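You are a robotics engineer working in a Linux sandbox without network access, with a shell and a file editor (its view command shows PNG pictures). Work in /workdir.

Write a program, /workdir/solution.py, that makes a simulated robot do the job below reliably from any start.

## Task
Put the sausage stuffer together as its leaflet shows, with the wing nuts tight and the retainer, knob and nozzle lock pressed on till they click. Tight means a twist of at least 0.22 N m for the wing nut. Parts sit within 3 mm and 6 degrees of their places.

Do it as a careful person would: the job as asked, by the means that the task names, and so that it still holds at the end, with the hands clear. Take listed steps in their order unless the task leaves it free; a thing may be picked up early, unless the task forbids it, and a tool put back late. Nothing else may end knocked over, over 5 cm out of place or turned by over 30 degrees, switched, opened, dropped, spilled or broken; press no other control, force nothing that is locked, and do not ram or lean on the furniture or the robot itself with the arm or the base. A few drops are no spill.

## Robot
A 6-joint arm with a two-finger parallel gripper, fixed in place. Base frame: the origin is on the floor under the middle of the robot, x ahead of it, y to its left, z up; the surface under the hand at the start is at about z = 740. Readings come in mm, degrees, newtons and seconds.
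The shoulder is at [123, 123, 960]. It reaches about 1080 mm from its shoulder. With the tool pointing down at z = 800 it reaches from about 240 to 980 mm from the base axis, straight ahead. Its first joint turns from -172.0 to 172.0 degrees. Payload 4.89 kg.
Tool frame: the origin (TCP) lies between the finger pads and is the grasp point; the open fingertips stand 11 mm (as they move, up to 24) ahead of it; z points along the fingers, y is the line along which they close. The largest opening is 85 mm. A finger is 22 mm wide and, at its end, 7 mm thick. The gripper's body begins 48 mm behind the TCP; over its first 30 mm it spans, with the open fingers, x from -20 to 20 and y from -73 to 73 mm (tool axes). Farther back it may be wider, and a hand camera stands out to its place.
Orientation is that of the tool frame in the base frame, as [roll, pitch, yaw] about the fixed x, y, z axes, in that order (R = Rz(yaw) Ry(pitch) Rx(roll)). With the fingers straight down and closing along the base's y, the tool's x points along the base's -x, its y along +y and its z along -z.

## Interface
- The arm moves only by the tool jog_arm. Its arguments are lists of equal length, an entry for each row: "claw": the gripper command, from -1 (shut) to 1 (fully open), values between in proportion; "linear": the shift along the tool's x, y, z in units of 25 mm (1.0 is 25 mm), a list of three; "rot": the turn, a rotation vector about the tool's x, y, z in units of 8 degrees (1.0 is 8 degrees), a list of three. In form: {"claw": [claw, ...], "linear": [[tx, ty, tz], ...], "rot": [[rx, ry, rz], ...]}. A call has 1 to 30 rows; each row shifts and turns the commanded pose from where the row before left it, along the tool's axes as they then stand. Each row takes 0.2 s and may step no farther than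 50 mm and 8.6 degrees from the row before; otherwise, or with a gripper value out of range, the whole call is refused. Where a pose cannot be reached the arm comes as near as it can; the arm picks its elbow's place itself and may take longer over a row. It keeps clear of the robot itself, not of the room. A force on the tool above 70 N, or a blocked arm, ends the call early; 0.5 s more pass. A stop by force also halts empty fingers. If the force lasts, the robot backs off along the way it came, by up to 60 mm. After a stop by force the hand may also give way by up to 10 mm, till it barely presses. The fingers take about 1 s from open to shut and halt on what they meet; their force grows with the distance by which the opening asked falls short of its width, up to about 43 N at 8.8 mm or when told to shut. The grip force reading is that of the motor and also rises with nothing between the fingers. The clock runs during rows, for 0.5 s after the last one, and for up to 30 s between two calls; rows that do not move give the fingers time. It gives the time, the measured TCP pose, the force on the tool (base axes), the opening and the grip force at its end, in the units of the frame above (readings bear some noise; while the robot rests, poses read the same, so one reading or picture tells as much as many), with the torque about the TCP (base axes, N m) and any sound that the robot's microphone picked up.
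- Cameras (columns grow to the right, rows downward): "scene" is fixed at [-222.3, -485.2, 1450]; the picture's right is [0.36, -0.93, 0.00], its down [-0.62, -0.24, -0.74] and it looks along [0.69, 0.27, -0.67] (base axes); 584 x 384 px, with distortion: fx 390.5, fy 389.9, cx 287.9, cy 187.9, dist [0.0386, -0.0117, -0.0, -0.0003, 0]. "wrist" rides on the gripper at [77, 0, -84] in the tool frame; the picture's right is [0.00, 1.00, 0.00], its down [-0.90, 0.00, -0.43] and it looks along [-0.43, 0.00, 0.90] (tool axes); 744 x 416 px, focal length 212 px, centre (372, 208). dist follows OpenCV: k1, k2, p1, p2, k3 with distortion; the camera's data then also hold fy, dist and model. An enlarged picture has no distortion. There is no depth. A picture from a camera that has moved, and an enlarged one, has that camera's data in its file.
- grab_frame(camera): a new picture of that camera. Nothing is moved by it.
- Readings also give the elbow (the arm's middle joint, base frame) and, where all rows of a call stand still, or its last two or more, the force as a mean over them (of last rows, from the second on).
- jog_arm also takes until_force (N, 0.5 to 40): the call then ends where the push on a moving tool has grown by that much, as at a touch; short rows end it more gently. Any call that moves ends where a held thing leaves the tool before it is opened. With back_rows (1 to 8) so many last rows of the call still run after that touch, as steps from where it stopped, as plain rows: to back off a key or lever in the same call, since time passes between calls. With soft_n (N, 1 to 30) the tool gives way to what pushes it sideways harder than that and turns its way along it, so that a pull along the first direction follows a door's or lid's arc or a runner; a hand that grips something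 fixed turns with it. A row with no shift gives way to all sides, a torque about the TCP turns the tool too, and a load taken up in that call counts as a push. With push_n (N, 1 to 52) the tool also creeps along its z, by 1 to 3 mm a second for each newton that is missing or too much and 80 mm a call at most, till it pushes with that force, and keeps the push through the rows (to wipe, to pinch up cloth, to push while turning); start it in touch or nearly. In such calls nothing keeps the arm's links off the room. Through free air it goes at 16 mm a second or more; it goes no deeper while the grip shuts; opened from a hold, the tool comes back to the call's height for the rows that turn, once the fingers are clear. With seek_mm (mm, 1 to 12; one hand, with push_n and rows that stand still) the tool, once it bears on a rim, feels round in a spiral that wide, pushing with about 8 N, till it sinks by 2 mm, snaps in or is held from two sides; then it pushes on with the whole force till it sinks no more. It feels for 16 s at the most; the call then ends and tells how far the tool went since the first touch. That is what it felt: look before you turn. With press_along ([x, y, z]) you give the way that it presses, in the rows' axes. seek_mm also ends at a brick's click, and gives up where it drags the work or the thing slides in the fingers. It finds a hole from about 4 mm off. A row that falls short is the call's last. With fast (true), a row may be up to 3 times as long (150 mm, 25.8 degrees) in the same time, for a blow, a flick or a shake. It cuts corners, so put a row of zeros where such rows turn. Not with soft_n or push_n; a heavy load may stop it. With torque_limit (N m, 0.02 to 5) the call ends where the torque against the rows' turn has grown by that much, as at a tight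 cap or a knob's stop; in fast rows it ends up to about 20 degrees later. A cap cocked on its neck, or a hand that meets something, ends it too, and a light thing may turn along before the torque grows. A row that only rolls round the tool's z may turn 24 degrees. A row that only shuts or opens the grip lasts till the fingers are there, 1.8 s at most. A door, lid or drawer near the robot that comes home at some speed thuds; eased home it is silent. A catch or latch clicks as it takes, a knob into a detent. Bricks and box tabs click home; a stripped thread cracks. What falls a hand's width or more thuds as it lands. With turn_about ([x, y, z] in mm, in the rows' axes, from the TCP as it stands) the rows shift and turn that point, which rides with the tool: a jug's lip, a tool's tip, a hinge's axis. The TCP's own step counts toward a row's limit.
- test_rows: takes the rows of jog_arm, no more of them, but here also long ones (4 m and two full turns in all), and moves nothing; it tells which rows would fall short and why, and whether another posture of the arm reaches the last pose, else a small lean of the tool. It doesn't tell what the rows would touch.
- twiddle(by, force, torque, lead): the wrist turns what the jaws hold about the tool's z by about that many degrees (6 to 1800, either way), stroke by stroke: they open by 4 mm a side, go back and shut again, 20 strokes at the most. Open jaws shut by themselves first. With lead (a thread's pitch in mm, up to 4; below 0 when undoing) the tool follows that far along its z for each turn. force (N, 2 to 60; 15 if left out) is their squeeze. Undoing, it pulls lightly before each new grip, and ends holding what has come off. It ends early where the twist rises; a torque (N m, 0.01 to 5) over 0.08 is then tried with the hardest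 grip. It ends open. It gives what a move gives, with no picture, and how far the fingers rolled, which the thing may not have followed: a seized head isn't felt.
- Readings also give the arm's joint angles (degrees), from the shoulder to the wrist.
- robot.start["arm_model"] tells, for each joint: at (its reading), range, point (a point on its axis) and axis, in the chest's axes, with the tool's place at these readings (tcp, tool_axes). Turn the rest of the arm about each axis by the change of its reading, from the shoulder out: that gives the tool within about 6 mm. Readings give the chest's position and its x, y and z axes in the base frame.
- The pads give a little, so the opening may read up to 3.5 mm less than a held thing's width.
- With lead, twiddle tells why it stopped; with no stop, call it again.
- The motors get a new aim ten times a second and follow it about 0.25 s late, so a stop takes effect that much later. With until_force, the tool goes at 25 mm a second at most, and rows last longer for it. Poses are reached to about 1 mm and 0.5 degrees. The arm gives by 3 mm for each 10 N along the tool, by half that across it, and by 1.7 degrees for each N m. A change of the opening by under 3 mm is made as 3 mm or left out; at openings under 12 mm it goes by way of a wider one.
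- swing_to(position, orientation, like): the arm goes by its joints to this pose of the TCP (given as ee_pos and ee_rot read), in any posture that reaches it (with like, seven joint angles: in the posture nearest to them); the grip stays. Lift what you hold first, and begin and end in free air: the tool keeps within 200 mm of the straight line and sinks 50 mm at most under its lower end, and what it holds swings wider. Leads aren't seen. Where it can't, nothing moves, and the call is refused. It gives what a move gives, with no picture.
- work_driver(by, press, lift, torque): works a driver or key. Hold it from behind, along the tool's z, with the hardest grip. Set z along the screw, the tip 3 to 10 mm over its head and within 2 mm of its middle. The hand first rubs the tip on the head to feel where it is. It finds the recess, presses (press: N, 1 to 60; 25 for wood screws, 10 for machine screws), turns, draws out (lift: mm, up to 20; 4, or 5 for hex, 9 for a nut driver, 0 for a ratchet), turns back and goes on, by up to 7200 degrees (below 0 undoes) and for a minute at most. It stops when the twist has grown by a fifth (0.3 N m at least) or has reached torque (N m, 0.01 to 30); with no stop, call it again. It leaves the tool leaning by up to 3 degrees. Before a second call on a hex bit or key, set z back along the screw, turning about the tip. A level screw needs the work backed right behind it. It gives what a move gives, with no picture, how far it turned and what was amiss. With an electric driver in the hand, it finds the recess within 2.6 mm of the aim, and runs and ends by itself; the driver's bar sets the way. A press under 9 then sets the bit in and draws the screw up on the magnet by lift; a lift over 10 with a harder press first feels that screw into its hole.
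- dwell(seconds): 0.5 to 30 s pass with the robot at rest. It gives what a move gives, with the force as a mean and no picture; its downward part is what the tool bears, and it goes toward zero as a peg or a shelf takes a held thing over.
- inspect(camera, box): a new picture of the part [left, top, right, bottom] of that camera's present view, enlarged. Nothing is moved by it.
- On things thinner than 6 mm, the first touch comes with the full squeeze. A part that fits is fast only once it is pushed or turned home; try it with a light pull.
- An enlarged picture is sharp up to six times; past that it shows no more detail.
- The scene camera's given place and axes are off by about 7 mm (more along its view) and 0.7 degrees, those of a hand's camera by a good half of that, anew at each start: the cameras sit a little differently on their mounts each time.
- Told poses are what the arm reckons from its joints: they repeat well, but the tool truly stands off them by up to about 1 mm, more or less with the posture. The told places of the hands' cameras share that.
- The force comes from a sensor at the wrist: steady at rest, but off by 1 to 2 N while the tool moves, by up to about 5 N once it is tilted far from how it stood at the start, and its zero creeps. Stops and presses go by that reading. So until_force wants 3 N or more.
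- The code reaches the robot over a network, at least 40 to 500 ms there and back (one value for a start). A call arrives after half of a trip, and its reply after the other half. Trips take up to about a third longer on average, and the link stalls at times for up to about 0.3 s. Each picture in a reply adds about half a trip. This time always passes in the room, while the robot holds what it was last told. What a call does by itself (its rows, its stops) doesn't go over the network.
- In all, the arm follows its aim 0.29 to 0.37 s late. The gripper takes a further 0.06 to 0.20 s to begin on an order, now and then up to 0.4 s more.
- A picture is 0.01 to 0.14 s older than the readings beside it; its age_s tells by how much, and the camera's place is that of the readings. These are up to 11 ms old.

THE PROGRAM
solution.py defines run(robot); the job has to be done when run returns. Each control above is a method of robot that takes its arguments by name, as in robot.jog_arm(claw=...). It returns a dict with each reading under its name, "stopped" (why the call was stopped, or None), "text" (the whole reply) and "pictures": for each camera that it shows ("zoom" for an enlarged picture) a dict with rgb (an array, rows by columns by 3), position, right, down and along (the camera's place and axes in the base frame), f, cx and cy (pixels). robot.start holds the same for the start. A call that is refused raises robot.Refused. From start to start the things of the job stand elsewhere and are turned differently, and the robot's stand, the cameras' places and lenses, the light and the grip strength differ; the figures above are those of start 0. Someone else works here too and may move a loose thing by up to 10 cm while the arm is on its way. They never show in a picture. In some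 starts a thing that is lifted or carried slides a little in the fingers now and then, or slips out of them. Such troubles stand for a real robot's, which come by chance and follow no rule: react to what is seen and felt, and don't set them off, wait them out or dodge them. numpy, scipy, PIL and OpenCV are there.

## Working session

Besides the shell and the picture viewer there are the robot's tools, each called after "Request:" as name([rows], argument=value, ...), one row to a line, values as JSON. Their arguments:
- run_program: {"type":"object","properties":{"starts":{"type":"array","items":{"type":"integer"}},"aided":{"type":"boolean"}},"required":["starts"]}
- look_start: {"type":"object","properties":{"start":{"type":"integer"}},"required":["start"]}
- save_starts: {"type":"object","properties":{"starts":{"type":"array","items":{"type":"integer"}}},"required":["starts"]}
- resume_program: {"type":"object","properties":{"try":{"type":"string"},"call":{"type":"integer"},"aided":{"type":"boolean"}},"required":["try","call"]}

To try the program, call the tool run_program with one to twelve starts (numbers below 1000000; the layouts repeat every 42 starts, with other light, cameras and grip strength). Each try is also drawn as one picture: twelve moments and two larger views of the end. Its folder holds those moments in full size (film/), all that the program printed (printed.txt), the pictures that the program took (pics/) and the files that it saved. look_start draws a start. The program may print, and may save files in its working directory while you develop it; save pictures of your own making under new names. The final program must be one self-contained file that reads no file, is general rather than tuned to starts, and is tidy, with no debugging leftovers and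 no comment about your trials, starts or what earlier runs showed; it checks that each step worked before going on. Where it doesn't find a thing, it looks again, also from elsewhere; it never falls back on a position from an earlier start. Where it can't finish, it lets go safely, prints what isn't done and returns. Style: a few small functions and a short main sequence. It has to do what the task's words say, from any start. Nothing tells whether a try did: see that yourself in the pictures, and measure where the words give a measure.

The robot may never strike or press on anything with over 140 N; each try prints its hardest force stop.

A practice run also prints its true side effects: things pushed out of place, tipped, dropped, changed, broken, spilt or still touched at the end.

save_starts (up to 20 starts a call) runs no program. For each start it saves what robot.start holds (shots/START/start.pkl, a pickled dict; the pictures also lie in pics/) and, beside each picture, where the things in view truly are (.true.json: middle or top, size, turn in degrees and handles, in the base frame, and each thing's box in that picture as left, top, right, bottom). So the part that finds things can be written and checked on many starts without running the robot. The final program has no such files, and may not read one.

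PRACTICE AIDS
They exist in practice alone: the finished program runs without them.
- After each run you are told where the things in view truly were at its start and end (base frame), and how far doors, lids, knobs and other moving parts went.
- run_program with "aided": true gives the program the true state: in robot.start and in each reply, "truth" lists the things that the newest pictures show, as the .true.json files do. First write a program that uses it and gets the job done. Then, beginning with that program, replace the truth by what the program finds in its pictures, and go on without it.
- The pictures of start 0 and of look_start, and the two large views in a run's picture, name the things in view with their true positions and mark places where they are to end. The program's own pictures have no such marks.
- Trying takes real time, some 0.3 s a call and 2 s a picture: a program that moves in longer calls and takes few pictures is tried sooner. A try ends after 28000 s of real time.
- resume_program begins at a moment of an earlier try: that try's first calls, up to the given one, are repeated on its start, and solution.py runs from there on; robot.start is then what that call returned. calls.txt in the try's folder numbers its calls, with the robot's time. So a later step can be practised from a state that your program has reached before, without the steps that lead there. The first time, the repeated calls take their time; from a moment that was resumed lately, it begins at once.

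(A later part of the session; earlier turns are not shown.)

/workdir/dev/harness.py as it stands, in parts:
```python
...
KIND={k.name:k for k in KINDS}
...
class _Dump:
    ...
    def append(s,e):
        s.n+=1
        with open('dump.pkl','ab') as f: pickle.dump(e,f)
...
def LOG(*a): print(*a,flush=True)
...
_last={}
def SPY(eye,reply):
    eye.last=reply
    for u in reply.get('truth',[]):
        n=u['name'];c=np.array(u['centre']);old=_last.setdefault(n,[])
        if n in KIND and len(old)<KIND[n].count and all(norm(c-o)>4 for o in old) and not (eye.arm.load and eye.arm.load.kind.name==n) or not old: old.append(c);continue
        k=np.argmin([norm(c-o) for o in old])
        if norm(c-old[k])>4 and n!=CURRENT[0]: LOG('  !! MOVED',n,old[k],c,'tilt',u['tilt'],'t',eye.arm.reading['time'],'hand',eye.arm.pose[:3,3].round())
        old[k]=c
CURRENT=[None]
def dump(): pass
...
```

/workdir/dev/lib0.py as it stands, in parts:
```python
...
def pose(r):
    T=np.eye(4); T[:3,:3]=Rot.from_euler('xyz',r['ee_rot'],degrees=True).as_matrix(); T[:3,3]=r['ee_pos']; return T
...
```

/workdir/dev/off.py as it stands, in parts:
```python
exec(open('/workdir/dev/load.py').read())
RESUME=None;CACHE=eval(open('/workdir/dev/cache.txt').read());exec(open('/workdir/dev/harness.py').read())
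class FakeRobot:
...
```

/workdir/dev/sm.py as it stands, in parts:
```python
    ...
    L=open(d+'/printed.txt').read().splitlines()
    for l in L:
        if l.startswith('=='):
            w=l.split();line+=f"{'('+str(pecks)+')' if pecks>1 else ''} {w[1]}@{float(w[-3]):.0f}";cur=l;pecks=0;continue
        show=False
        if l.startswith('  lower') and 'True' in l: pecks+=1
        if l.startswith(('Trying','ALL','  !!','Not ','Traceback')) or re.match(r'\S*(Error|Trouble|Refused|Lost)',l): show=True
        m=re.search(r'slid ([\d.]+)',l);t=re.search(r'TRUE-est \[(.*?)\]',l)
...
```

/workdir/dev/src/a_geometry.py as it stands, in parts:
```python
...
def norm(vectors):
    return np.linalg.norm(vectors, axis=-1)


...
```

```bash
cd /workdir/dev; python - <<'EOF'
s=open('sm.py').read()
s=s.replace("    for l in L:\n","    been=[]\n    for l in L:\n        if '!! MOVED' in l:\n            a,b=[np.array(x.split(),float) for x in re.findall(r'\\[(.*?)\\]',l)[:2]];rep=any(np.linalg.norm(b-o)<4 for o in been) or 'washer' in l and b[2]>900 or 'nut' in l and b[2]>900;been+=[a,b]\n            if rep: continue\n")
open('sm.py','w').write(s)
h=open('harness.py').read()
a=h.index('def SPY');b=h.index('CURRENT=[None]')
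h=h[:a]+'''def SPY(eye,reply):
    eye.last=reply
    for u in reply.get('truth',[]):
        n=u['name'];c=np.array(u['centre']);old=_last.setdefault(n,[])
        if all(norm(c-o)>4 for o in old):
            if len(old)>=(KIND[n].count if n in KIND else 1) and n!=CURRENT[0]: LOG('  !! MOVED',n,old[-1],c,'tilt',u['tilt'],'t',eye.arm.reading['time'],'hand',eye.arm.pose[:3,3].round())
            old.append(c)
'''+h[b:]
open('harness.py','w').write(h)
EOF
python sm.py 025 5 | tail -22;  python sm.py 025 8 9 | head -70
```

```text
== 1 gasket 93.1 cpu 6
 #9 watch [0.68 0.81] slid 3.3 [-3.9 0.2 9.6 0.9 -3.8 0. ] gap 39.6 2.4 TRUE-est [-0.6 -0.1 -4.7] tilt 1/0
== 2 plunger 160.7 cpu 11
Trying again: the plunger slipped out of the fingers.
== 3 piston seal 325.9 cpu 69
 #23 watch [0.84 0.82] slid 1.1 [-1. 0.4 0.3 -0. 1.5 0. ] gap 45.6 31.5 TRUE-est [-0.7 0.1 0.6] tilt 2/0
Trying again: the piston seal does not go in.
 #31 watch [0.87 0.81] slid 1.2 [-0.6 0.2 -0.1 0.5 1.5 -0.5] gap 45.6 30.7 TRUE-est [-0.5 0.4 0.5] tilt 2/0
Trying again: the piston seal does not go in.
Trying again: the piston seal does not go in.
 result [ 0.43 0.16 -0.28] 0.4 3.8
== 10 wing nut 1485.4 cpu 123
 #84 watch [0.86 0.8 ] slid 0.8 [-1.3 0.4 2.1 -0.9 1.2 0.8] gap 38.0 30.6 TRUE-est [-0. -0.3 -2.5] tilt 90/97
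== 11 wing nut 1855.3 cpu 137
 #98 watch [0.85 0.88] slid 1.2 [ 2.7 -0.4 -3.2 -0.5 0.7 0.2] gap 38.0 29.6 TRUE-est [-0.7 0.1 -0.2] tilt 1/0
 #99 watch [0.92 0.85] slid 0.2 [ 0.2 0. -0.3 -0.6 2.3 0.2] gap 38.0 29.7 TRUE-est [-4.4 0.7 -2.2] tilt 1/0
 #100 watch [0.93 0.81] slid 0.2 [-0.1 -0. 0. -1.1 1.8 0.4] gap 38.0 29.1 TRUE-est [-4.2 1. -1.7] tilt 1/0
 #101 watch [0.94 0.8 ] slid 0.2 [-0. -0. -0.1 -0.6 2. 0.2] gap 38.0 29.3 TRUE-est [-4.3 0.5 -1.6] tilt 1/0
 #102 watch [0.93 0.8 ] slid 0.2 [-0. -0.1 -0.1 -0.5 2. 0.2] gap 38.0 29.5 TRUE-est [-4.1 0.6 -1.7] tilt 0/0
== 16 thin nozzle 2661.0 cpu 1
ALL DONE 2732.8 cpu 171
 0@0 1@93 2@161 3@326(53) 4@1026 5@1132 6@1234 7@1303 8@1370 9@1425 10@1485(2) 11@1855(17) 12@2332 13@2402 14@2473 15@2586 16@2661
##### 025_start8
== 1 gasket 93.6 cpu 7
Trying again: the gasket does not go in.
Trying again: the gasket does not go in.
 #20 locate gasket 0.10 moved [-5.3 -1.6 7.2] tilt 63.7 at [-367.8 -180.7 6.8] TRUE-est [-134.7 -388.1 25.5] tilt 0/64
Trying again: the gasket is not where it should be.
Traceback (most recent call last):
<run_path>.Trouble: the gasket is nowhere to be seen
 0@0(5) 1@94
##### 025_start9
== 1 gasket 78.7 cpu 6
Trying again: the gasket does not go in.
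Trying again: the gasket does not go in.
 #25 watch [0.77 0.72] slid 1.2 [-0.2 -0. 1.2 1.7 0. -0. ] gap 42.9 1.3 TRUE-est [-0.9 0. -0.9] tilt 1/0
Trying again: the gasket does not go in.
Trying again: the gasket does not go in.
 #37 watch [0.79 0.74] slid 1.1 [-0.1 -0.1 0.2 -1.7 -0. 0. ] gap 42.9 1.3 TRUE-est [-0. -0.6 -0.3] tilt 0/0
 #38 watch [0.83 0.79] slid 1.5 [-0.3 0.1 0.4 2.2 0.1 -0. ] gap 42.9 1.6 TRUE-est [-1. 0.1 -0.5] tilt 1/0
 #41 watch [0.77 0.72] slid 1.1 [ 0.1 0. 1.1 0.4 0.1 -0. ] gap 42.9 2.1 TRUE-est [-1.4 -0.8 -0.3] tilt 2/0
Trying again: the gasket does not go in.
 #44 locate gasket 0.08 moved [ 0.4 13.1 -6.6] tilt 60.5 at [-406.9 -178.1 -7.6] TRUE-est [-162.6 -416.2 39.8] tilt 0/60
Trying again: the gasket is not where it should be.
Traceback (most recent call last):
<run_path>.Trouble: the gasket is nowhere to be seen
 0@0 1@79
```

```bash
cd /workdir/dev; python sm.py 025 1 2 3 4 6 7 | cut -c1-150 | grep -v "does not go in\|MOVED \(outlet\|gasket\|plunger\)" | awk '/^#####/{n=0} n++<11'; sed -n '/== 2/,/== 4/p' ../runs/025_start5/printed.txt | grep -v "lower.*True" | cut -c1-170 | head -42
```

```text
##### 025_start1
== 1 gasket 97.3 cpu 7
 #18 watch [0.38 0.63] slid 16.0 [ 6.3 -0.7 9.9 1.4 14. -0.2] gap 42.0 0.0 TRUE-est [ -0.8 -2. -23.5] tilt 0/0
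== 3 piston seal 423.8 cpu 19
 #31 watch [0.78 0.77] slid 1.4 [-0.3 -0.6 0.4 0.5 0.9 -0.5] gap 45.6 40.2 TRUE-est [-0.1 0.4 1.3] tilt 1/0
 #32 watch [0.78 0.81] slid 1.6 [ 3.6 0.7 -5.5 -1. -0.4 1.2] gap 45.6 40.0 TRUE-est [0.1 1.2 1.4] tilt 1/0
 #33 watch [0.88 0.78] slid 1.3 [-1.1 0.1 1.5 -0.2 -0.5 0.3] gap 45.6 40.4 TRUE-est [ 3.5 -4. 0.6] tilt 1/0
 #34 watch [0.88 0.73] slid 1.5 [-0.6 -0.2 0.8 0.1 -0.2 -0.1] gap 45.6 40.1 TRUE-est [ 1.9 -3.4 0.9] tilt 2/0
 #35 watch [0.89 0.73] slid 4.4 [-0.2 -0.5 -0.1 -0.2 -0.7 0.2] gap 45.6 40.6 TRUE-est [ 2. -1.8 1. ] tilt 2/0
 #36 watch [0.86 0.77] slid 4.5 [ 0.7 -1. -0.8 0.1 0.1 -0.1] gap 45.6 39.5 TRUE-est [ 2. -2.4 0.5] tilt 3/1
 #37 watch [0.83 0.81] slid 4.1 [ 1. -0. -1.2 -0.1 0.1 0.1] gap 45.6 39.9 TRUE-est [ 2.9 -1.3 0.5] tilt 3/1
##### 025_start2
== 0 outlet cup 0.0 cpu 1
Trying again: the outlet cup slipped out of the fingers.
== 1 gasket 145.8 cpu 14
 #17 watch [0.75 0.72] slid 1.6 [-0.3 -0.1 0.4 -2.3 -0.4 0.1] gap 42.8 1.4 TRUE-est [-0.9 0.1 0.7] tilt 0/0
 #18 watch [0.74 0.69] slid 1.6 [-0.2 0.1 0.2 2.1 0.4 -0.1] gap 42.8 1.4 TRUE-est [-0.8 0.2 0.6] tilt 3/0
 #21 watch [0.34 0.55] slid 14.6 [ 6.3 0.2 8.5 -0.6 15.4 -0.2] gap 42.0 0.2 TRUE-est [ -1.2 -0. -22.6] tilt 0/0
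== 3 piston seal 479.9 cpu 27
 #32 watch [0.9 0.85] slid 1.1 [ 0.3 -0. -1.6 -0.1 1.2 0.1] gap 46.0 24.0 TRUE-est [0.1 0.6 1.7] tilt 1/0
 #33 watch [0.87 0.68] slid 1.4 [-1. -0.2 1.3 -0. -0.2 0. ] gap 46.0 23.6 TRUE-est [ 0.3 -0.2 0.9] tilt 0/0
 #34 watch [0.83 0.59] slid 2.0 [-1.3 0.3 1.8 -0.2 -0. 0.3] gap 46.0 24.2 TRUE-est [-0.4 0.4 1.1] tilt 0/0
##### 025_start3
== 0 outlet cup 0.0 cpu 1
 #3 watch [0.71 0.67] slid 1.5 [0.6 0.4 0.8 0.1 0.2 0. ] gap 58.1 28.6 TRUE-est [-1.4 1.1 -0.8] tilt 2/0
 #4 watch [0.78 0.85] slid 1.3 [ 0.9 0.3 0.4 -0.6 -2.4 -0. ] gap 58.1 28.3 TRUE-est [-0.6 1. -0.2] tilt 2/0
== 1 gasket 85.1 cpu 7
 #25 watch [0.65 0.82] slid 3.2 [-4.5 -0.4 10.3 -1. -5. -0.1] gap 39.5 2.6 TRUE-est [-0.2 -0.4 -3.6] tilt 0/0
== 3 piston seal 488.0 cpu 23
 #36 watch [0.74 0.64] slid 6.0 [ 5.4 1.2 -7.4 1. 2.5 -0.9] gap 45.8 31.0 TRUE-est [-0.2 0.6 0.9] tilt 0/0
 #37 watch [0.7 0.53] slid 7.1 [ 0.7 0.1 -1.5 1.3 -1.3 -1.3] gap 45.8 30.4 TRUE-est [ 4.7 -7.8 0.2] tilt 5/2
 #38 watch [0.84 0.49] slid 4.0 [-0.8 0.1 0.6 -0.5 -2.4 0.2] gap 45.8 31.0 TRUE-est [ 3.3 -8.8 -0.6] tilt 6/3
 #39 watch [0.85 0.45] slid 1.7 [-0.6 -0.1 0.9 -0.3 -0.5 0.2] gap 45.8 30.8 TRUE-est [ 1.8 -7.1 -1.2] tilt 5/2
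##### 025_start4
== 1 gasket 94.8 cpu 6
 #25 watch [0.37 0.68] slid 14.0 [ 7.1 -0.5 6.8 -0.4 15.4 -0.2] gap 40.9 0.0 TRUE-est [ -0.6 -1.9 -23.4] tilt 0/0
== 3 piston seal 548.6 cpu 22
 #36 watch [0.88 0.69] slid 1.6 [ 0.7 -0.2 -1.2 -0.1 1.4 0.1] gap 45.5 37.3 TRUE-est [-0.8 -0. 0.3] tilt 1/0
 #37 watch [0.87 0.81] slid 3.4 [ 1.4 0.5 -2.3 -0.9 -0.2 1.1] gap 45.5 37.0 TRUE-est [ 0.8 -1. 0.5] tilt 1/0
 #38 watch [0.89 0.6 ] slid 4.9 [ 0.3 0.1 -0.6 -0.8 -0.5 0.9] gap 45.5 36.4 TRUE-est [ 2.2 -3.5 -0.8] tilt 2/0
 #39 watch [0.85 0.59] slid 4.6 [-0.4 -0.3 0.7 0.1 -0.3 -0.1] gap 45.5 36.6 TRUE-est [ 3.6 -3.7 -0.1] tilt 6/3
 #40 watch [0.86 0.69] slid 4.3 [ 0.4 -1.1 -1.1 0.9 -0.9 -1. ] gap 45.5 36.4 TRUE-est [ 2.6 -2.7 -0.6] tilt 6/3
 #41 watch [0.53 0.44] slid 2.3 [-0.5 -1.4 1. 1.7 -0.4 -1.8] gap 45.5 36.2 TRUE-est [ 7.9 -0.2 1.9] tilt 15/3
 #42 watch [0.57 0.47] slid 1.1 [-3. 0.2 5.1 0. -0.7 -0.1] gap 45.5 35.9 TRUE-est [6.2 1.2 2.6] tilt 13/3
##### 025_start6
== 0 outlet cup 0.0 cpu 1
Trying again: the outlet cup slipped out of the fingers.
== 1 gasket 145.5 cpu 17
 #14 watch [0.86 0.81] slid 1.2 [-0.2 0.1 1.9 0.2 0. 0. ] gap 41.6 2.0 TRUE-est [-0. -0.1 -0.9] tilt 1/0
 #27 watch [0.83 0.76] slid 1.1 [ 0.1 0. 0.2 0.9 -0.3 -0. ] gap 43.2 1.5 TRUE-est [ 0.1 -0.2 0.7] tilt 0/0
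 #30 watch [0.36 0.64] slid 13.1 [ 4.5 -0.2 9.5 4. 12.5 0.4] gap 42.0 0.0 TRUE-est [ -0.9 -2.4 -23. ] tilt 0/0
== 3 piston seal 608.2 cpu 33
 #42 watch [0.82 0.69] slid 0.8 [ 2.3 -0.2 -3.6 -0.1 0.5 0.1] gap 46.0 36.5 TRUE-est [-1.6 0.5 1.9] tilt 1/0
 #43 watch [0.85 0.76] slid 0.8 [ 2.4 -0.2 -3.9 -0.1 0.6 0.2] gap 46.0 35.6 TRUE-est [-1.8 0.7 1.4] tilt 1/0
 #50 watch [0.85 0.72] slid 4.0 [ 1.2 -0.5 -2.5 1.3 0.1 -1.4] gap 46.0 34.5 TRUE-est [-0.4 0.3 1.3] tilt 0/0
##### 025_start7
== 1 gasket 80.5 cpu 6
 #7 watch [0.59 0.8 ] slid 3.1 [-0. 0. 4.3 0.9 -0.4 0.1] gap 39.9 2.8 TRUE-est [-0.3 1. -4.9] tilt 0/0
 result [-0.44 -0.09 -1.72] 1.8 0.3
== 3 piston seal 198.5 cpu 14
 #19 watch [0.79 0.83] slid 2.5 [ 6.2 -1.1 -9.6 1.1 0.4 -1.3] gap 46.0 35.1 TRUE-est [0.3 0.9 1. ] tilt 1/0
 #20 watch [0.83 0.68] slid 2.6 [-1.7 -0.4 2.4 0.2 -0.3 -0.2] gap 46.0 35.1 TRUE-est [ 8.4 -6.9 -0.7] tilt 3/0
 #21 watch [0.9 0.73] slid 3.6 [-0.8 0.3 1.1 0.3 -0. -0.4] gap 46.0 35.7 TRUE-est [ 7. -4.3 -0. ] tilt 4/1
 #22 watch [0.83 0.66] slid 4.0 [-0.5 0.3 0.8 0.3 -0.2 -0.3] gap 46.0 34.9 TRUE-est [ 6.3 -3.3 -0. ] tilt 6/2
 #23 watch [0.77 0.62] slid 2.1 [-0.5 -0. 0.8 -0. -0.2 0. ] gap 46.0 35.2 TRUE-est [ 4.9 -3.1 0.2] tilt 6/2
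 #24 watch [0.83 0.74] slid 4.9 [ 2.1 1.7 -3.4 -1. -0.3 1. ] gap 46.0 34.8 TRUE-est [ 5.3 -2.5 -0.3] tilt 6/2
== 2 plunger 160.7 cpu 11
  #11 locate plunger 0.82 moved [-0.3  0.1  0.3] tilt 0.1 at [-235.2   12.7   -5.1] TRUE-est [-0.3  0.2 -0.5] tilt 0/0
  plan True 0.6 w 12 tilt 6 origin in tool [ 15.96   0.   164.32]
  at pick 139.8 [-0.57 -0.28 -0.64] [0.5, 0.2, 0.4] 12.0 26.0
  #12 watch [0.82 0.78] slid 0.5 [-0.2  0.4  0.   0.   0.1 -0. ] gap 12.0 26.0 TRUE-est [-0.4  0.1 -0.3] tilt 0/0
  #13 watch [0.85 0.8 ] slid 0.1 [ 0.1  0.  -0.2 -0.  -0.1  0. ] gap 12.0 26.0 TRUE-est [ 0.2  0.4 -0.4] tilt 0/0
Trying again: the plunger slipped out of the fingers.
  found 2 plunger 0.74 [-177. -163.    4.] 99
  #14 locate plunger 0.81 moved [-1.1 -0.   0.3] tilt 98.6 at [-247.8 -111.9   18.1] TRUE-est [ 0.8  0.  -0.4] tilt 99/99
  plan True 3.8 w 12 tilt 63 origin in tool [28.17  0.   55.22]
  at pick 12.1 [-0.3   0.47 -0.29] [1.3, 0.1, 1.2] 12.0 28.6
  #15 watch [0.83 0.78] slid 1.3 [-1.  -0.   1.8  0.1  0.1 -0. ] gap 12.0 28.7 TRUE-est [ 0.9 -0.3 -0.9] tilt 99/99
  #16 watch [0.76 0.71] slid 0.4 [-0.4 -0.2  0.4 -0.2  0.5  0.1] gap 12.0 28.4 TRUE-est [ 0.7  0.7 -0.9] tilt 99/99
  #17 watch [0.9  0.85] slid 0.5 [ 0.1 -0.3 -0.5 -0.1  0.1  0.1] gap 12.0 28.8 TRUE-est [ 1.  -1.  -0.6] tilt 1/0
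  lower 12.7 off [-0.01  0.04] [0.6, 0.8, 0.1] False None
  lower 0.4 off [0.11 0.01] [0.3, 0.5, 2.8] False None
  #18 locate plunger 0.87 moved [ 0.3 -0.6 -0.1] tilt 0.0 at [ 0.5 -0.  36.9] TRUE-est [ 0.4 -0.  -0.3] tilt 0/0
  result [ 0.02  0.52 -0.07] 0.5 0.0
== 3 piston seal 325.9 cpu 69
  #19 locate piston seal 0.89 moved [-0.5  0.1  0. ] tilt 0.7 at [-320.7 -177.2    2.6] TRUE-est [ 0.4  0.5 -0.2] tilt 0/1
  plan True 9.1 w 46 tilt 48 origin in tool [11.46 -0.   22.62]
  at pick 1.6 [-0.02  0.09 -4.96] [0.7, 0.9, 1.2] 36.4 3.5
  #20 watch [0.93 0.74] slid 0.5 [-1.1 -0.2  1.2 -0.3 -0.3  0.3] gap 36.4 3.3 TRUE-est [ 0.3 -0.6 -0.1] tilt 0/0
  #21 watch [0.93 0.78] slid 0.1 [ 0.1  0.  -0.1  0.   0.1 -0. ] gap 36.4 3.0 TRUE-est [ 0.6 -0.9 -0.7] tilt 0/0
  #22 watch [0.9 0.8] slid 0.4 [-0.1  0.1  0.2  0.   0.1 -0. ] gap 36.4 3.7 TRUE-est [ 0.1 -0.6 -0.6] tilt 0/0
  lower 125.4 off [-0.47  0.41] [0.7, 0.6, 1.4] False None
  lower 67.6 off [-0.65  0.58] [0.8, 0.8, 0.9] False None
  lower 12.4 off [-0.67  0.81] [0.6, 0.7, 1.1] False None
  #23 watch [0.84 0.82] slid 1.1 [-1.   0.4  0.3 -0.   1.5  0. ] gap 45.6 31.5 TRUE-est [-0.7  0.1  0.6] tilt 2/0
  #24 watch [0.89 0.82] slid 1.0 [-0.1 -0.6  0.2 -0.1  0.2  0.1] gap 45.6 32.2 TRUE-est [-1.2  0.5 -0. ] tilt 1/0
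  #25 watch [0.87 0.85] slid 0.7 [-0.3 -0.6  0.5 -0.1  0.2  0.1] gap 45.6 31.8 TRUE-est [-1.   0.7 -0.3] tilt 1/0
  #26 watch [0.88 0.82] slid 0.5 [-0.3 -0.4  0.5 -0.1  0.3  0.1] gap 45.6 32.1 TRUE-est [-1.4  0.9 -0.5] tilt 1/0
Trying again: the piston seal does not go in.
  #27 locate piston seal 0.89 moved [-0.8  0.1 -3. ] tilt 0.6 at [-319.5 -178.9    2.7] TRUE-est [ 0.5  0.2 -0.3] tilt 0/1
  plan True 9.1 w 46 tilt 48 origin in tool [11.46  0.   22.62]
  at pick 1.6 [-0.09 -0.25 -4.61] [1.4, 0.1, 3.7] 36.0 3.6
  #28 watch [0.93 0.72] slid 0.4 [-1.   0.   1.2 -0.  -0.2  0. ] gap 36.0 3.3 TRUE-est [ 0.8 -0.7 -0.2] tilt 0/0
  #29 watch [0.93 0.76] slid 0.2 [-0.1 -0.   0.1 -0.  -0.1  0. ] gap 36.0 2.7 TRUE-est [ 0.8 -0.8 -0.6] tilt 0/0
  #30 watch [0.93 0.79] slid 0.1 [-0.3 -0.   0.4  0.  -0.1 -0. ] gap 36.0 3.2 TRUE-est [ 0.2 -0.1 -0.8] tilt 0/0
  lower 128.6 off [-0.66  0.7 ] [0.5, 0.7, 0.9] False None
  lower 71.0 off [-0.44  0.28] [0.4, 0.9, 1.1] False None
  lower 13.3 off [-0.86  0.5 ] [0.7, 1.2, 1.0] False None
```

```bash
cd /workdir/runs; grep "^==\|watch\|Trying" 025_start5/printed.txt | awk '/^== 3/{s=1} /^== 4/{s=0} !s' | sed 's/ \+/ /g; s/watch//; s/TRUE-est/T/' | cut -c1-125 | awk '/^==/{printf "%s %s %s\n",$2,$3,$4;next}{print}' | head -75; for s in 3 7 2; do echo S$s; grep "^==\|watch\|Trying" 025_start$s/printed.txt | sed 's/ \+/ /g; s/watch//; s/TRUE-est/T/' | cut -c1-125 | head -10; done
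```

```text
0 outlet cup
 #1  [0.81 0.76] slid 0.4 [ 0.1 0. 0.1 0.5 -0.8 0. ] gap 58.4 31.3 T [ 0.2 -0.1 -0.3] tilt 0/0
 #2  [0.84 0.83] slid 0.2 [ 0.3 -0. -0.2 -0. 0.1 0. ] gap 58.4 30.7 T [-0.2 -0.2 -0.5] tilt 0/0
 #3  [0.87 0.82] slid 0.3 [ 0.3 0. -0.3 -0.3 0.4 -0. ] gap 58.4 30.8 T [0.1 0.5 0. ] tilt 0/0
1 gasket 93.1
 #6  [0.83 0.78] slid 0.5 [ 0.2 -0.1 0.1 -0.5 0.4 -0. ] gap 42.8 1.8 T [-0.3 -0. -0.7] tilt 0/0
 #7  [0.81 0.75] slid 0.1 [-0.1 -0. 0.1 -0.2 -0.1 0. ] gap 42.8 1.5 T [-0.4 -0.3 -0.3] tilt 0/0
 #8  [0.84 0.73] slid 0.5 [ 0.3 0. -0.2 0.5 0.4 -0. ] gap 42.8 1.7 T [-0.6 -0.2 0. ] tilt 0/0
 #9  [0.68 0.81] slid 3.3 [-3.9 0.2 9.6 0.9 -3.8 0. ] gap 39.6 2.4 T [-0.6 -0.1 -4.7] tilt 1/0
2 plunger 160.7
 #12  [0.82 0.78] slid 0.5 [-0.2 0.4 0. 0. 0.1 -0. ] gap 12.0 26.0 T [-0.4 0.1 -0.3] tilt 0/0
 #13  [0.85 0.8 ] slid 0.1 [ 0.1 0. -0.2 -0. -0.1 0. ] gap 12.0 26.0 T [ 0.2 0.4 -0.4] tilt 0/0
Trying again: the plunger slipped out of the fingers.
 #15  [0.83 0.78] slid 1.3 [-1. -0. 1.8 0.1 0.1 -0. ] gap 12.0 28.7 T [ 0.9 -0.3 -0.9] tilt 99/99
 #16  [0.76 0.71] slid 0.4 [-0.4 -0.2 0.4 -0.2 0.5 0.1] gap 12.0 28.4 T [ 0.7 0.7 -0.9] tilt 99/99
 #17  [0.9 0.85] slid 0.5 [ 0.1 -0.3 -0.5 -0.1 0.1 0.1] gap 12.0 28.8 T [ 1. -1. -0.6] tilt 1/0
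4 retainer disc
 #48  [0.89 0.84] slid 0.5 [-0.2 -0.1 -0.6 0. -0.1 -0. ] gap 42.8 31.1 T [0.7 0.1 0.4] tilt 0/0
 #49  [0.86 0.59] slid 0.0 [-0.1 -0. 0.1 -0. -0. 0. ] gap 42.8 31.3 T [ 0.7 -0.2 -0.4] tilt 0/0
 #50  [0.92 0.87] slid 0.1 [-0.2 0. 0.3 -0. -0.1 0. ] gap 42.8 31.5 T [ 0.6 -0.6 -0.3] tilt 0/0
5 barrel 1132.0
 #53  [0.87 0.76] slid 0.4 [ 0.3 0.2 -0.1 -0.1 -0. 0. ] gap 52.0 30.4 T [ 0.2 0.7 -0.3] tilt 0/0
 #54  [0.85 0.74] slid 0.0 [ 0. -0. -0. 0. -0. -0.] gap 52.0 31.2 T [0.1 1. 0. ] tilt 0/0
 #55  [0.82 0.77] slid 0.1 [ 0.1 -0. -0.1 -0. 0.1 0. ] gap 52.0 30.7 T [ 0.5 0.9 -0.7] tilt 0/0
 #56  [0.84 0.78] slid 0.6 [ 0.3 -0.1 0.1 0.1 0.5 -0.1] gap 52.0 31.2 T [ 0.2 0.4 -0.9] tilt 0/0
6 cross head
 #59  [0.97 0.92] slid 0.8 [-0.2 0.1 1.3 -1. -0.3 -0.1] gap 48.0 31.3 T [ 0.6 0.2 -1.2] tilt 0/2
 #60  [0.97 0.92] slid 0.0 [ 0. 0. 0. -0.2 -0. -0. ] gap 48.0 30.8 T [ 0.7 -0.1 -1. ] tilt 0/2
 #61  [0.9 0.84] slid 0.8 [ 0.4 -0.1 -0.2 3.9 0.1 0.4] gap 48.0 30.9 T [-0.2 -0. -1.8] tilt 1/0
7 guide bush
 #64  [0.94 0.89] slid 0.2 [ 0.1 -0.1 -0.4 -0.2 -0.1 0. ] gap 30.0 28.9 T [-0.6 0.3 -0.5] tilt 0/0
 #65  [0.94 0.89] slid 0.0 [-0.1 0. 0.1 -0. -0.1 0. ] gap 30.0 29.4 T [-0.2 0.3 0.4] tilt 0/0
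 #66  [0.94 0.89] slid 0.1 [ 0.2 -0. -0.2 0.1 0.3 -0. ] gap 30.0 29.6 T [-0.4 0.4 -0.1] tilt 0/0
8 washer 1369.5
 #69  [0.94 0.89] slid 0.6 [ 0. -0.1 -0.9 0.3 -0.3 -0. ] gap 24.0 30.8 T [0.1 0.5 0.9] tilt 0/0
 #70  [0.94 0.89] slid 0.0 [ 0.1 0. -0.1 -0.1 0.1 0. ] gap 24.0 30.8 T [0.1 0.6 0.1] tilt 0/0
 #71  [0.97 0.92] slid 0.0 [-0. 0. -0. -0.1 -0.1 -0. ] gap 24.0 30.3 T [-0.1 0.1 0.7] tilt 0/0
9 washer 1425.4
 #74  [0.94 0.89] slid 0.5 [-0. -0.1 -0.7 -0.1 -0.1 0. ] gap 24.0 28.7 T [-0. -0.1 0.7] tilt 0/0
 #75  [0.95 0.9 ] slid 0.0 [ 0.2 0. -0.2 -0.1 0.3 -0. ] gap 24.0 29.4 T [0.1 0.5 0.2] tilt 0/0
 #76  [0.96 0.91] slid 0.1 [-0.2 0. 0.2 -0.4 -0.2 0. ] gap 24.0 29.0 T [ 0.1 -0.1 0.6] tilt 0/0
10 wing nut
 #79  [0.87 0.76] slid 0.7 [-3.3 0.3 4.6 -1.1 0. -0.6] gap 20.8 31.0 T [ 0.1 0.1 -0.6] tilt 90/91
 #80  [0.86 0.84] slid 0.6 [ 1.6 -0.1 -1.7 1.5 -0. -0.9] gap 20.8 31.3 T [ 0.8 0. -1. ] tilt 91/91
 #81  [0.81 0.77] slid 0.7 [-0.3 0. 1.1 0.6 -0. -0.7] gap 20.8 30.8 T [-0.7 0.6 -0.3] tilt 91/91
 #83  [0.84 0.78] slid 1.3 [-5. -0.2 6.3 -0.7 -4.8 0.7] gap 38.0 30.7 T [-0.5 -0.2 -1.9] tilt 90/97
 #84  [0.86 0.8 ] slid 0.8 [-1.3 0.4 2.1 -0.9 1.2 0.8] gap 38.0 30.6 T [-0. -0.3 -2.5] tilt 90/97
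 #85  [0.91 0.86] slid 0.4 [ 1.2 -0.2 -1.8 -0.8 -0.9 0.8] gap 38.0 31.1 T [1.7 0.4 0.1] tilt 7/0
 #87  [0.79 0.44] slid 0.6 [ 0.8 0. -1.9 -0.1 0.4 -0. ] gap 4.8 29.4 T [-0.4 -0.2 0.8] tilt 0/0
 #88  [0.79 0.56] slid 0.2 [-0.3 -0. 0.4 -0.1 -0.1 0. ] gap 4.8 29.9 T [-0.2 0.7 0.5] tilt 0/0
 #89  [0.82 0.7 ] slid 0.2 [-0.1 -0.1 0.2 0. 0. -0. ] gap 4.8 29.5 T [-0.3 0.3 -0.1] tilt 0/0
11 wing nut
 #92  [0.83 0.82] slid 0.7 [-1.3 0.3 1.5 -1.8 -0. 0.6] gap 20.8 30.7 T [-0.1 0.8 1.8] tilt 98/97
 #93  [0.77 0.71] slid 0.9 [-2.7 -0.1 3.4 2. 0.1 1. ] gap 20.8 31.0 T [-0.2 0.6 1.8] tilt 98/97
 #94  [0.87 0.79] slid 0.7 [-0.5 0.3 0.2 -2.2 -0.1 -2.5] gap 20.8 31.1 T [-1. 0.5 1.7] tilt 97/97
 #96  [0.8 0.75] slid 0.8 [-2.9 0.4 2.9 -0.7 -1.2 0.3] gap 38.0 28.9 T [ 0.6 -0.1 -0.4] tilt 90/90
 #97  [0.82 0.79] slid 0.1 [-0.2 0.1 0.3 -0.4 0.1 0.1] gap 38.0 30.0 T [-0.4 -0.2 -0.6] tilt 90/90
 #98  [0.85 0.88] slid 1.2 [ 2.7 -0.4 -3.2 -0.5 0.7 0.2] gap 38.0 29.6 T [-0.7 0.1 -0.2] tilt 1/0
 #99  [0.92 0.85] slid 0.2 [ 0.2 0. -0.3 -0.6 2.3 0.2] gap 38.0 29.7 T [-4.4 0.7 -2.2] tilt 1/0
 #100  [0.93 0.81] slid 0.2 [-0.1 -0. 0. -1.1 1.8 0.4] gap 38.0 29.1 T [-4.2 1. -1.7] tilt 1/0
 #101  [0.94 0.8 ] slid 0.2 [-0. -0. -0.1 -0.6 2. 0.2] gap 38.0 29.3 T [-4.3 0.5 -1.6] tilt 1/0
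 #102  [0.93 0.8 ] slid 0.2 [-0. -0.1 -0.1 -0.5 2. 0.2] gap 38.0 29.5 T [-4.1 0.6 -1.7] tilt 0/0
 #104  [0.75 0.68] slid 1.0 [-0.7 0.1 -0.5 1.2 -1. 0. ] gap 4.8 29.6 T [-0.1 0.2 1.3] tilt 0/0
 #105  [0.78 0.56] slid 0.2 [ 0.3 -0.1 -0.5 -0.4 -0.5 -0. ] gap 4.8 29.9 T [-0.3 0.2 0.4] tilt 0/0
 #106  [0.75 0.6 ] slid 0.6 [-0.1 -0.1 -0.1 -0.9 1.5 0. ] gap 4.8 29.4 T [ 0.1 -0.1 0.9] tilt 1/0
12 palm knob
 #109  [0.89 0.84] slid 0.5 [-0.1 0. -0.5 -0. 0.2 -0. ] gap 41.6 30.5 T [0.1 0.5 0.7] tilt 0/0
 #110  [0.88 0.83] slid 0.0 [-0.1 0. 0.1 0.1 -0.1 0. ] gap 41.6 30.0 T [ 0.2 0.5 -0.1] tilt 0/0
 #111  [0.9 0.85] slid 0.1 [-0.1 0. 0.1 0. -0.1 0. ] gap 41.6 30.7 T [-0.3 0.3 0.5] tilt 0/0
13 steel nozzle
 #114  [0.82 0.77] slid 0.4 [ 0.4 -0.2 -0.9 -0. 0.9 -0.3] gap 16.4 31.7 T [-0.5 0.3 0.3] tilt 72/95
 #115  [0.85 0.58] slid 0.1 [-0.4 -0. 0.6 0. -0.4 0. ] gap 16.4 31.8 T [-0.1 -0. -0.3] tilt 72/95
 #116  [0.88 0.83] slid 0.3 [ 0. -0.1 0.1 0. -0.1 0.2] gap 16.4 32.0 T [-0.3 -0.1 -0.5] tilt 72/90
14 nozzle lock
 #119  [0.89 0.84] slid 0.3 [-1. -0. 0.9 -0.3 -0.4 0.1] gap 38.0 30.9 unseen
S3
== 0 outlet cup 0.0 cpu 1
 #1  [0.8 0.74] slid 0.3 [ 0.2 0.1 -0.3 0.2 -0.2 0. ] gap 58.4 29.9 T [0.3 0.6 0.3] tilt 0/0
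 #2  [0.8 0.74] slid 0.2 [ 0.1 0. 0. 0.1 -0.1 0. ] gap 58.4 29.6 T [0.3 0.5 0.6] tilt 0/0
 #3  [0.71 0.67] slid 1.5 [0.6 0.4 0.8 0.1 0.2 0. ] gap 58.1 28.6 T [-1.4 1.1 -0.8] tilt 2/0
 #4  [0.78 0.85] slid 1.3 [ 0.9 0.3 0.4 -0.6 -2.4 -0. ] gap 58.1 28.3 T [-0.6 1. -0.2] tilt 2/0
 #5  [0.91 0.8 ] slid 0.1 [ 0.1 0. -0.2 0. -0. 0. ] gap 58.1 28.3 T [ 0.5 -0.2 0.2] tilt 1/0
== 1 gasket 85.1 cpu 7
 #8  [0.92 0.86] slid 0.7 [-1.6 0. 2.7 0.6 -1.6 -0. ] gap 41.6 2.2 T [-0.4 0.4 0.9] tilt 0/0
 #9  [0.83 0.78] slid 0.5 [-0.3 0. 0.4 0.8 -0.3 0. ] gap 41.6 2.5 T [-0.2 0.6 0.3] tilt 0/0
 #10  [0.9 0.85] slid 0.3 [-0.2 -0. 0.3 0.4 -0.1 0. ] gap 41.6 1.9 T [ 0.2 -0.3 0.8] tilt 0/0
S7
== 0 outlet cup 0.0 cpu 1
 #1  [0.79 0.66] slid 0.4 [ 0.4 0.1 0. 0.5 -0.3 -0. ] gap 58.4 35.8 T [ 0.3 0.8 -0.4] tilt 0/0
 #2  [0.78 0.68] slid 0.1 [-0. 0. 0.1 -0.2 -0.3 -0. ] gap 58.4 35.0 T [ 0.7 0.8 -0.3] tilt 0/0
 #3  [0.88 0.84] slid 0.2 [ 0.1 0. 0. -0.4 -0.1 -0. ] gap 58.4 36.0 T [ 0.4 0.4 -0.9] tilt 0/0
== 1 gasket 80.5 cpu 6
 #6  [0.89 0.84] slid 1.3 [-3.5 0.1 5.8 -0.5 -3.7 -0. ] gap 39.7 2.5 T [-0.3 1. -0.8] tilt 0/0
 #7  [0.59 0.8 ] slid 3.1 [-0. 0. 4.3 0.9 -0.4 0.1] gap 39.9 2.8 T [-0.3 1. -4.9] tilt 0/0
 #8  [0.91 0.86] slid 0.1 [-0.1 -0. 0.1 -0.5 0. -0. ] gap 39.9 2.8 T [0.5 0.3 0.2] tilt 1/0
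== 2 plunger 143.3 cpu 10
 #11  [0.82 0.73] slid 0.5 [-0.1 0.4 0.4 0.2 -0. -0. ] gap 12.0 34.8 T [ 0.6 1.1 -0.6] tilt 0/0
S2
== 0 outlet cup 0.0 cpu 1
 #1  [0.78 0.74] slid 0.3 [ 0.4 0.1 -0.4 0.4 -0.6 -0. ] gap 58.5 24.4 T [0.3 0.2 0.2] tilt 0/0
 #2  [0.78 0.72] slid 0.1 [ 0. 0. 0.1 -0. -0.2 -0. ] gap 58.5 24.3 T [-0.5 -0.1 0.5] tilt 0/0
Trying again: the outlet cup slipped out of the fingers.
 #4  [0.79 0.66] slid 0.3 [ 0.4 0. -0.6 0.2 -0.3 0. ] gap 58.5 23.7 T [-0.1 0.2 0.2] tilt 0/0
 #5  [0.81 0.64] slid 0.1 [ 0.1 0. 0. 0.2 -0.3 0. ] gap 58.5 23.4 T [ 0.2 -0.1 0.3] tilt 0/0
 #6  [0.84 0.67] slid 0.2 [ 0. 0.1 0.2 -0. -0.4 -0. ] gap 58.5 23.6 T [-0.6 0.9 0.4] tilt 0/0
== 1 gasket 145.8 cpu 14
 #9  [0.84 0.79] slid 0.5 [-0.1 0. -0. -0.2 0.1 0. ] gap 42.5 2.1 T [-1. 0.8 -0. ] tilt 0/0
 #10  [0.8 0.72] slid 0.6 [-0.5 -0. 0.6 -1. -0.5 0. ] gap 42.0 1.6 T [-0.3 0.6 0.4] tilt 0/0
```

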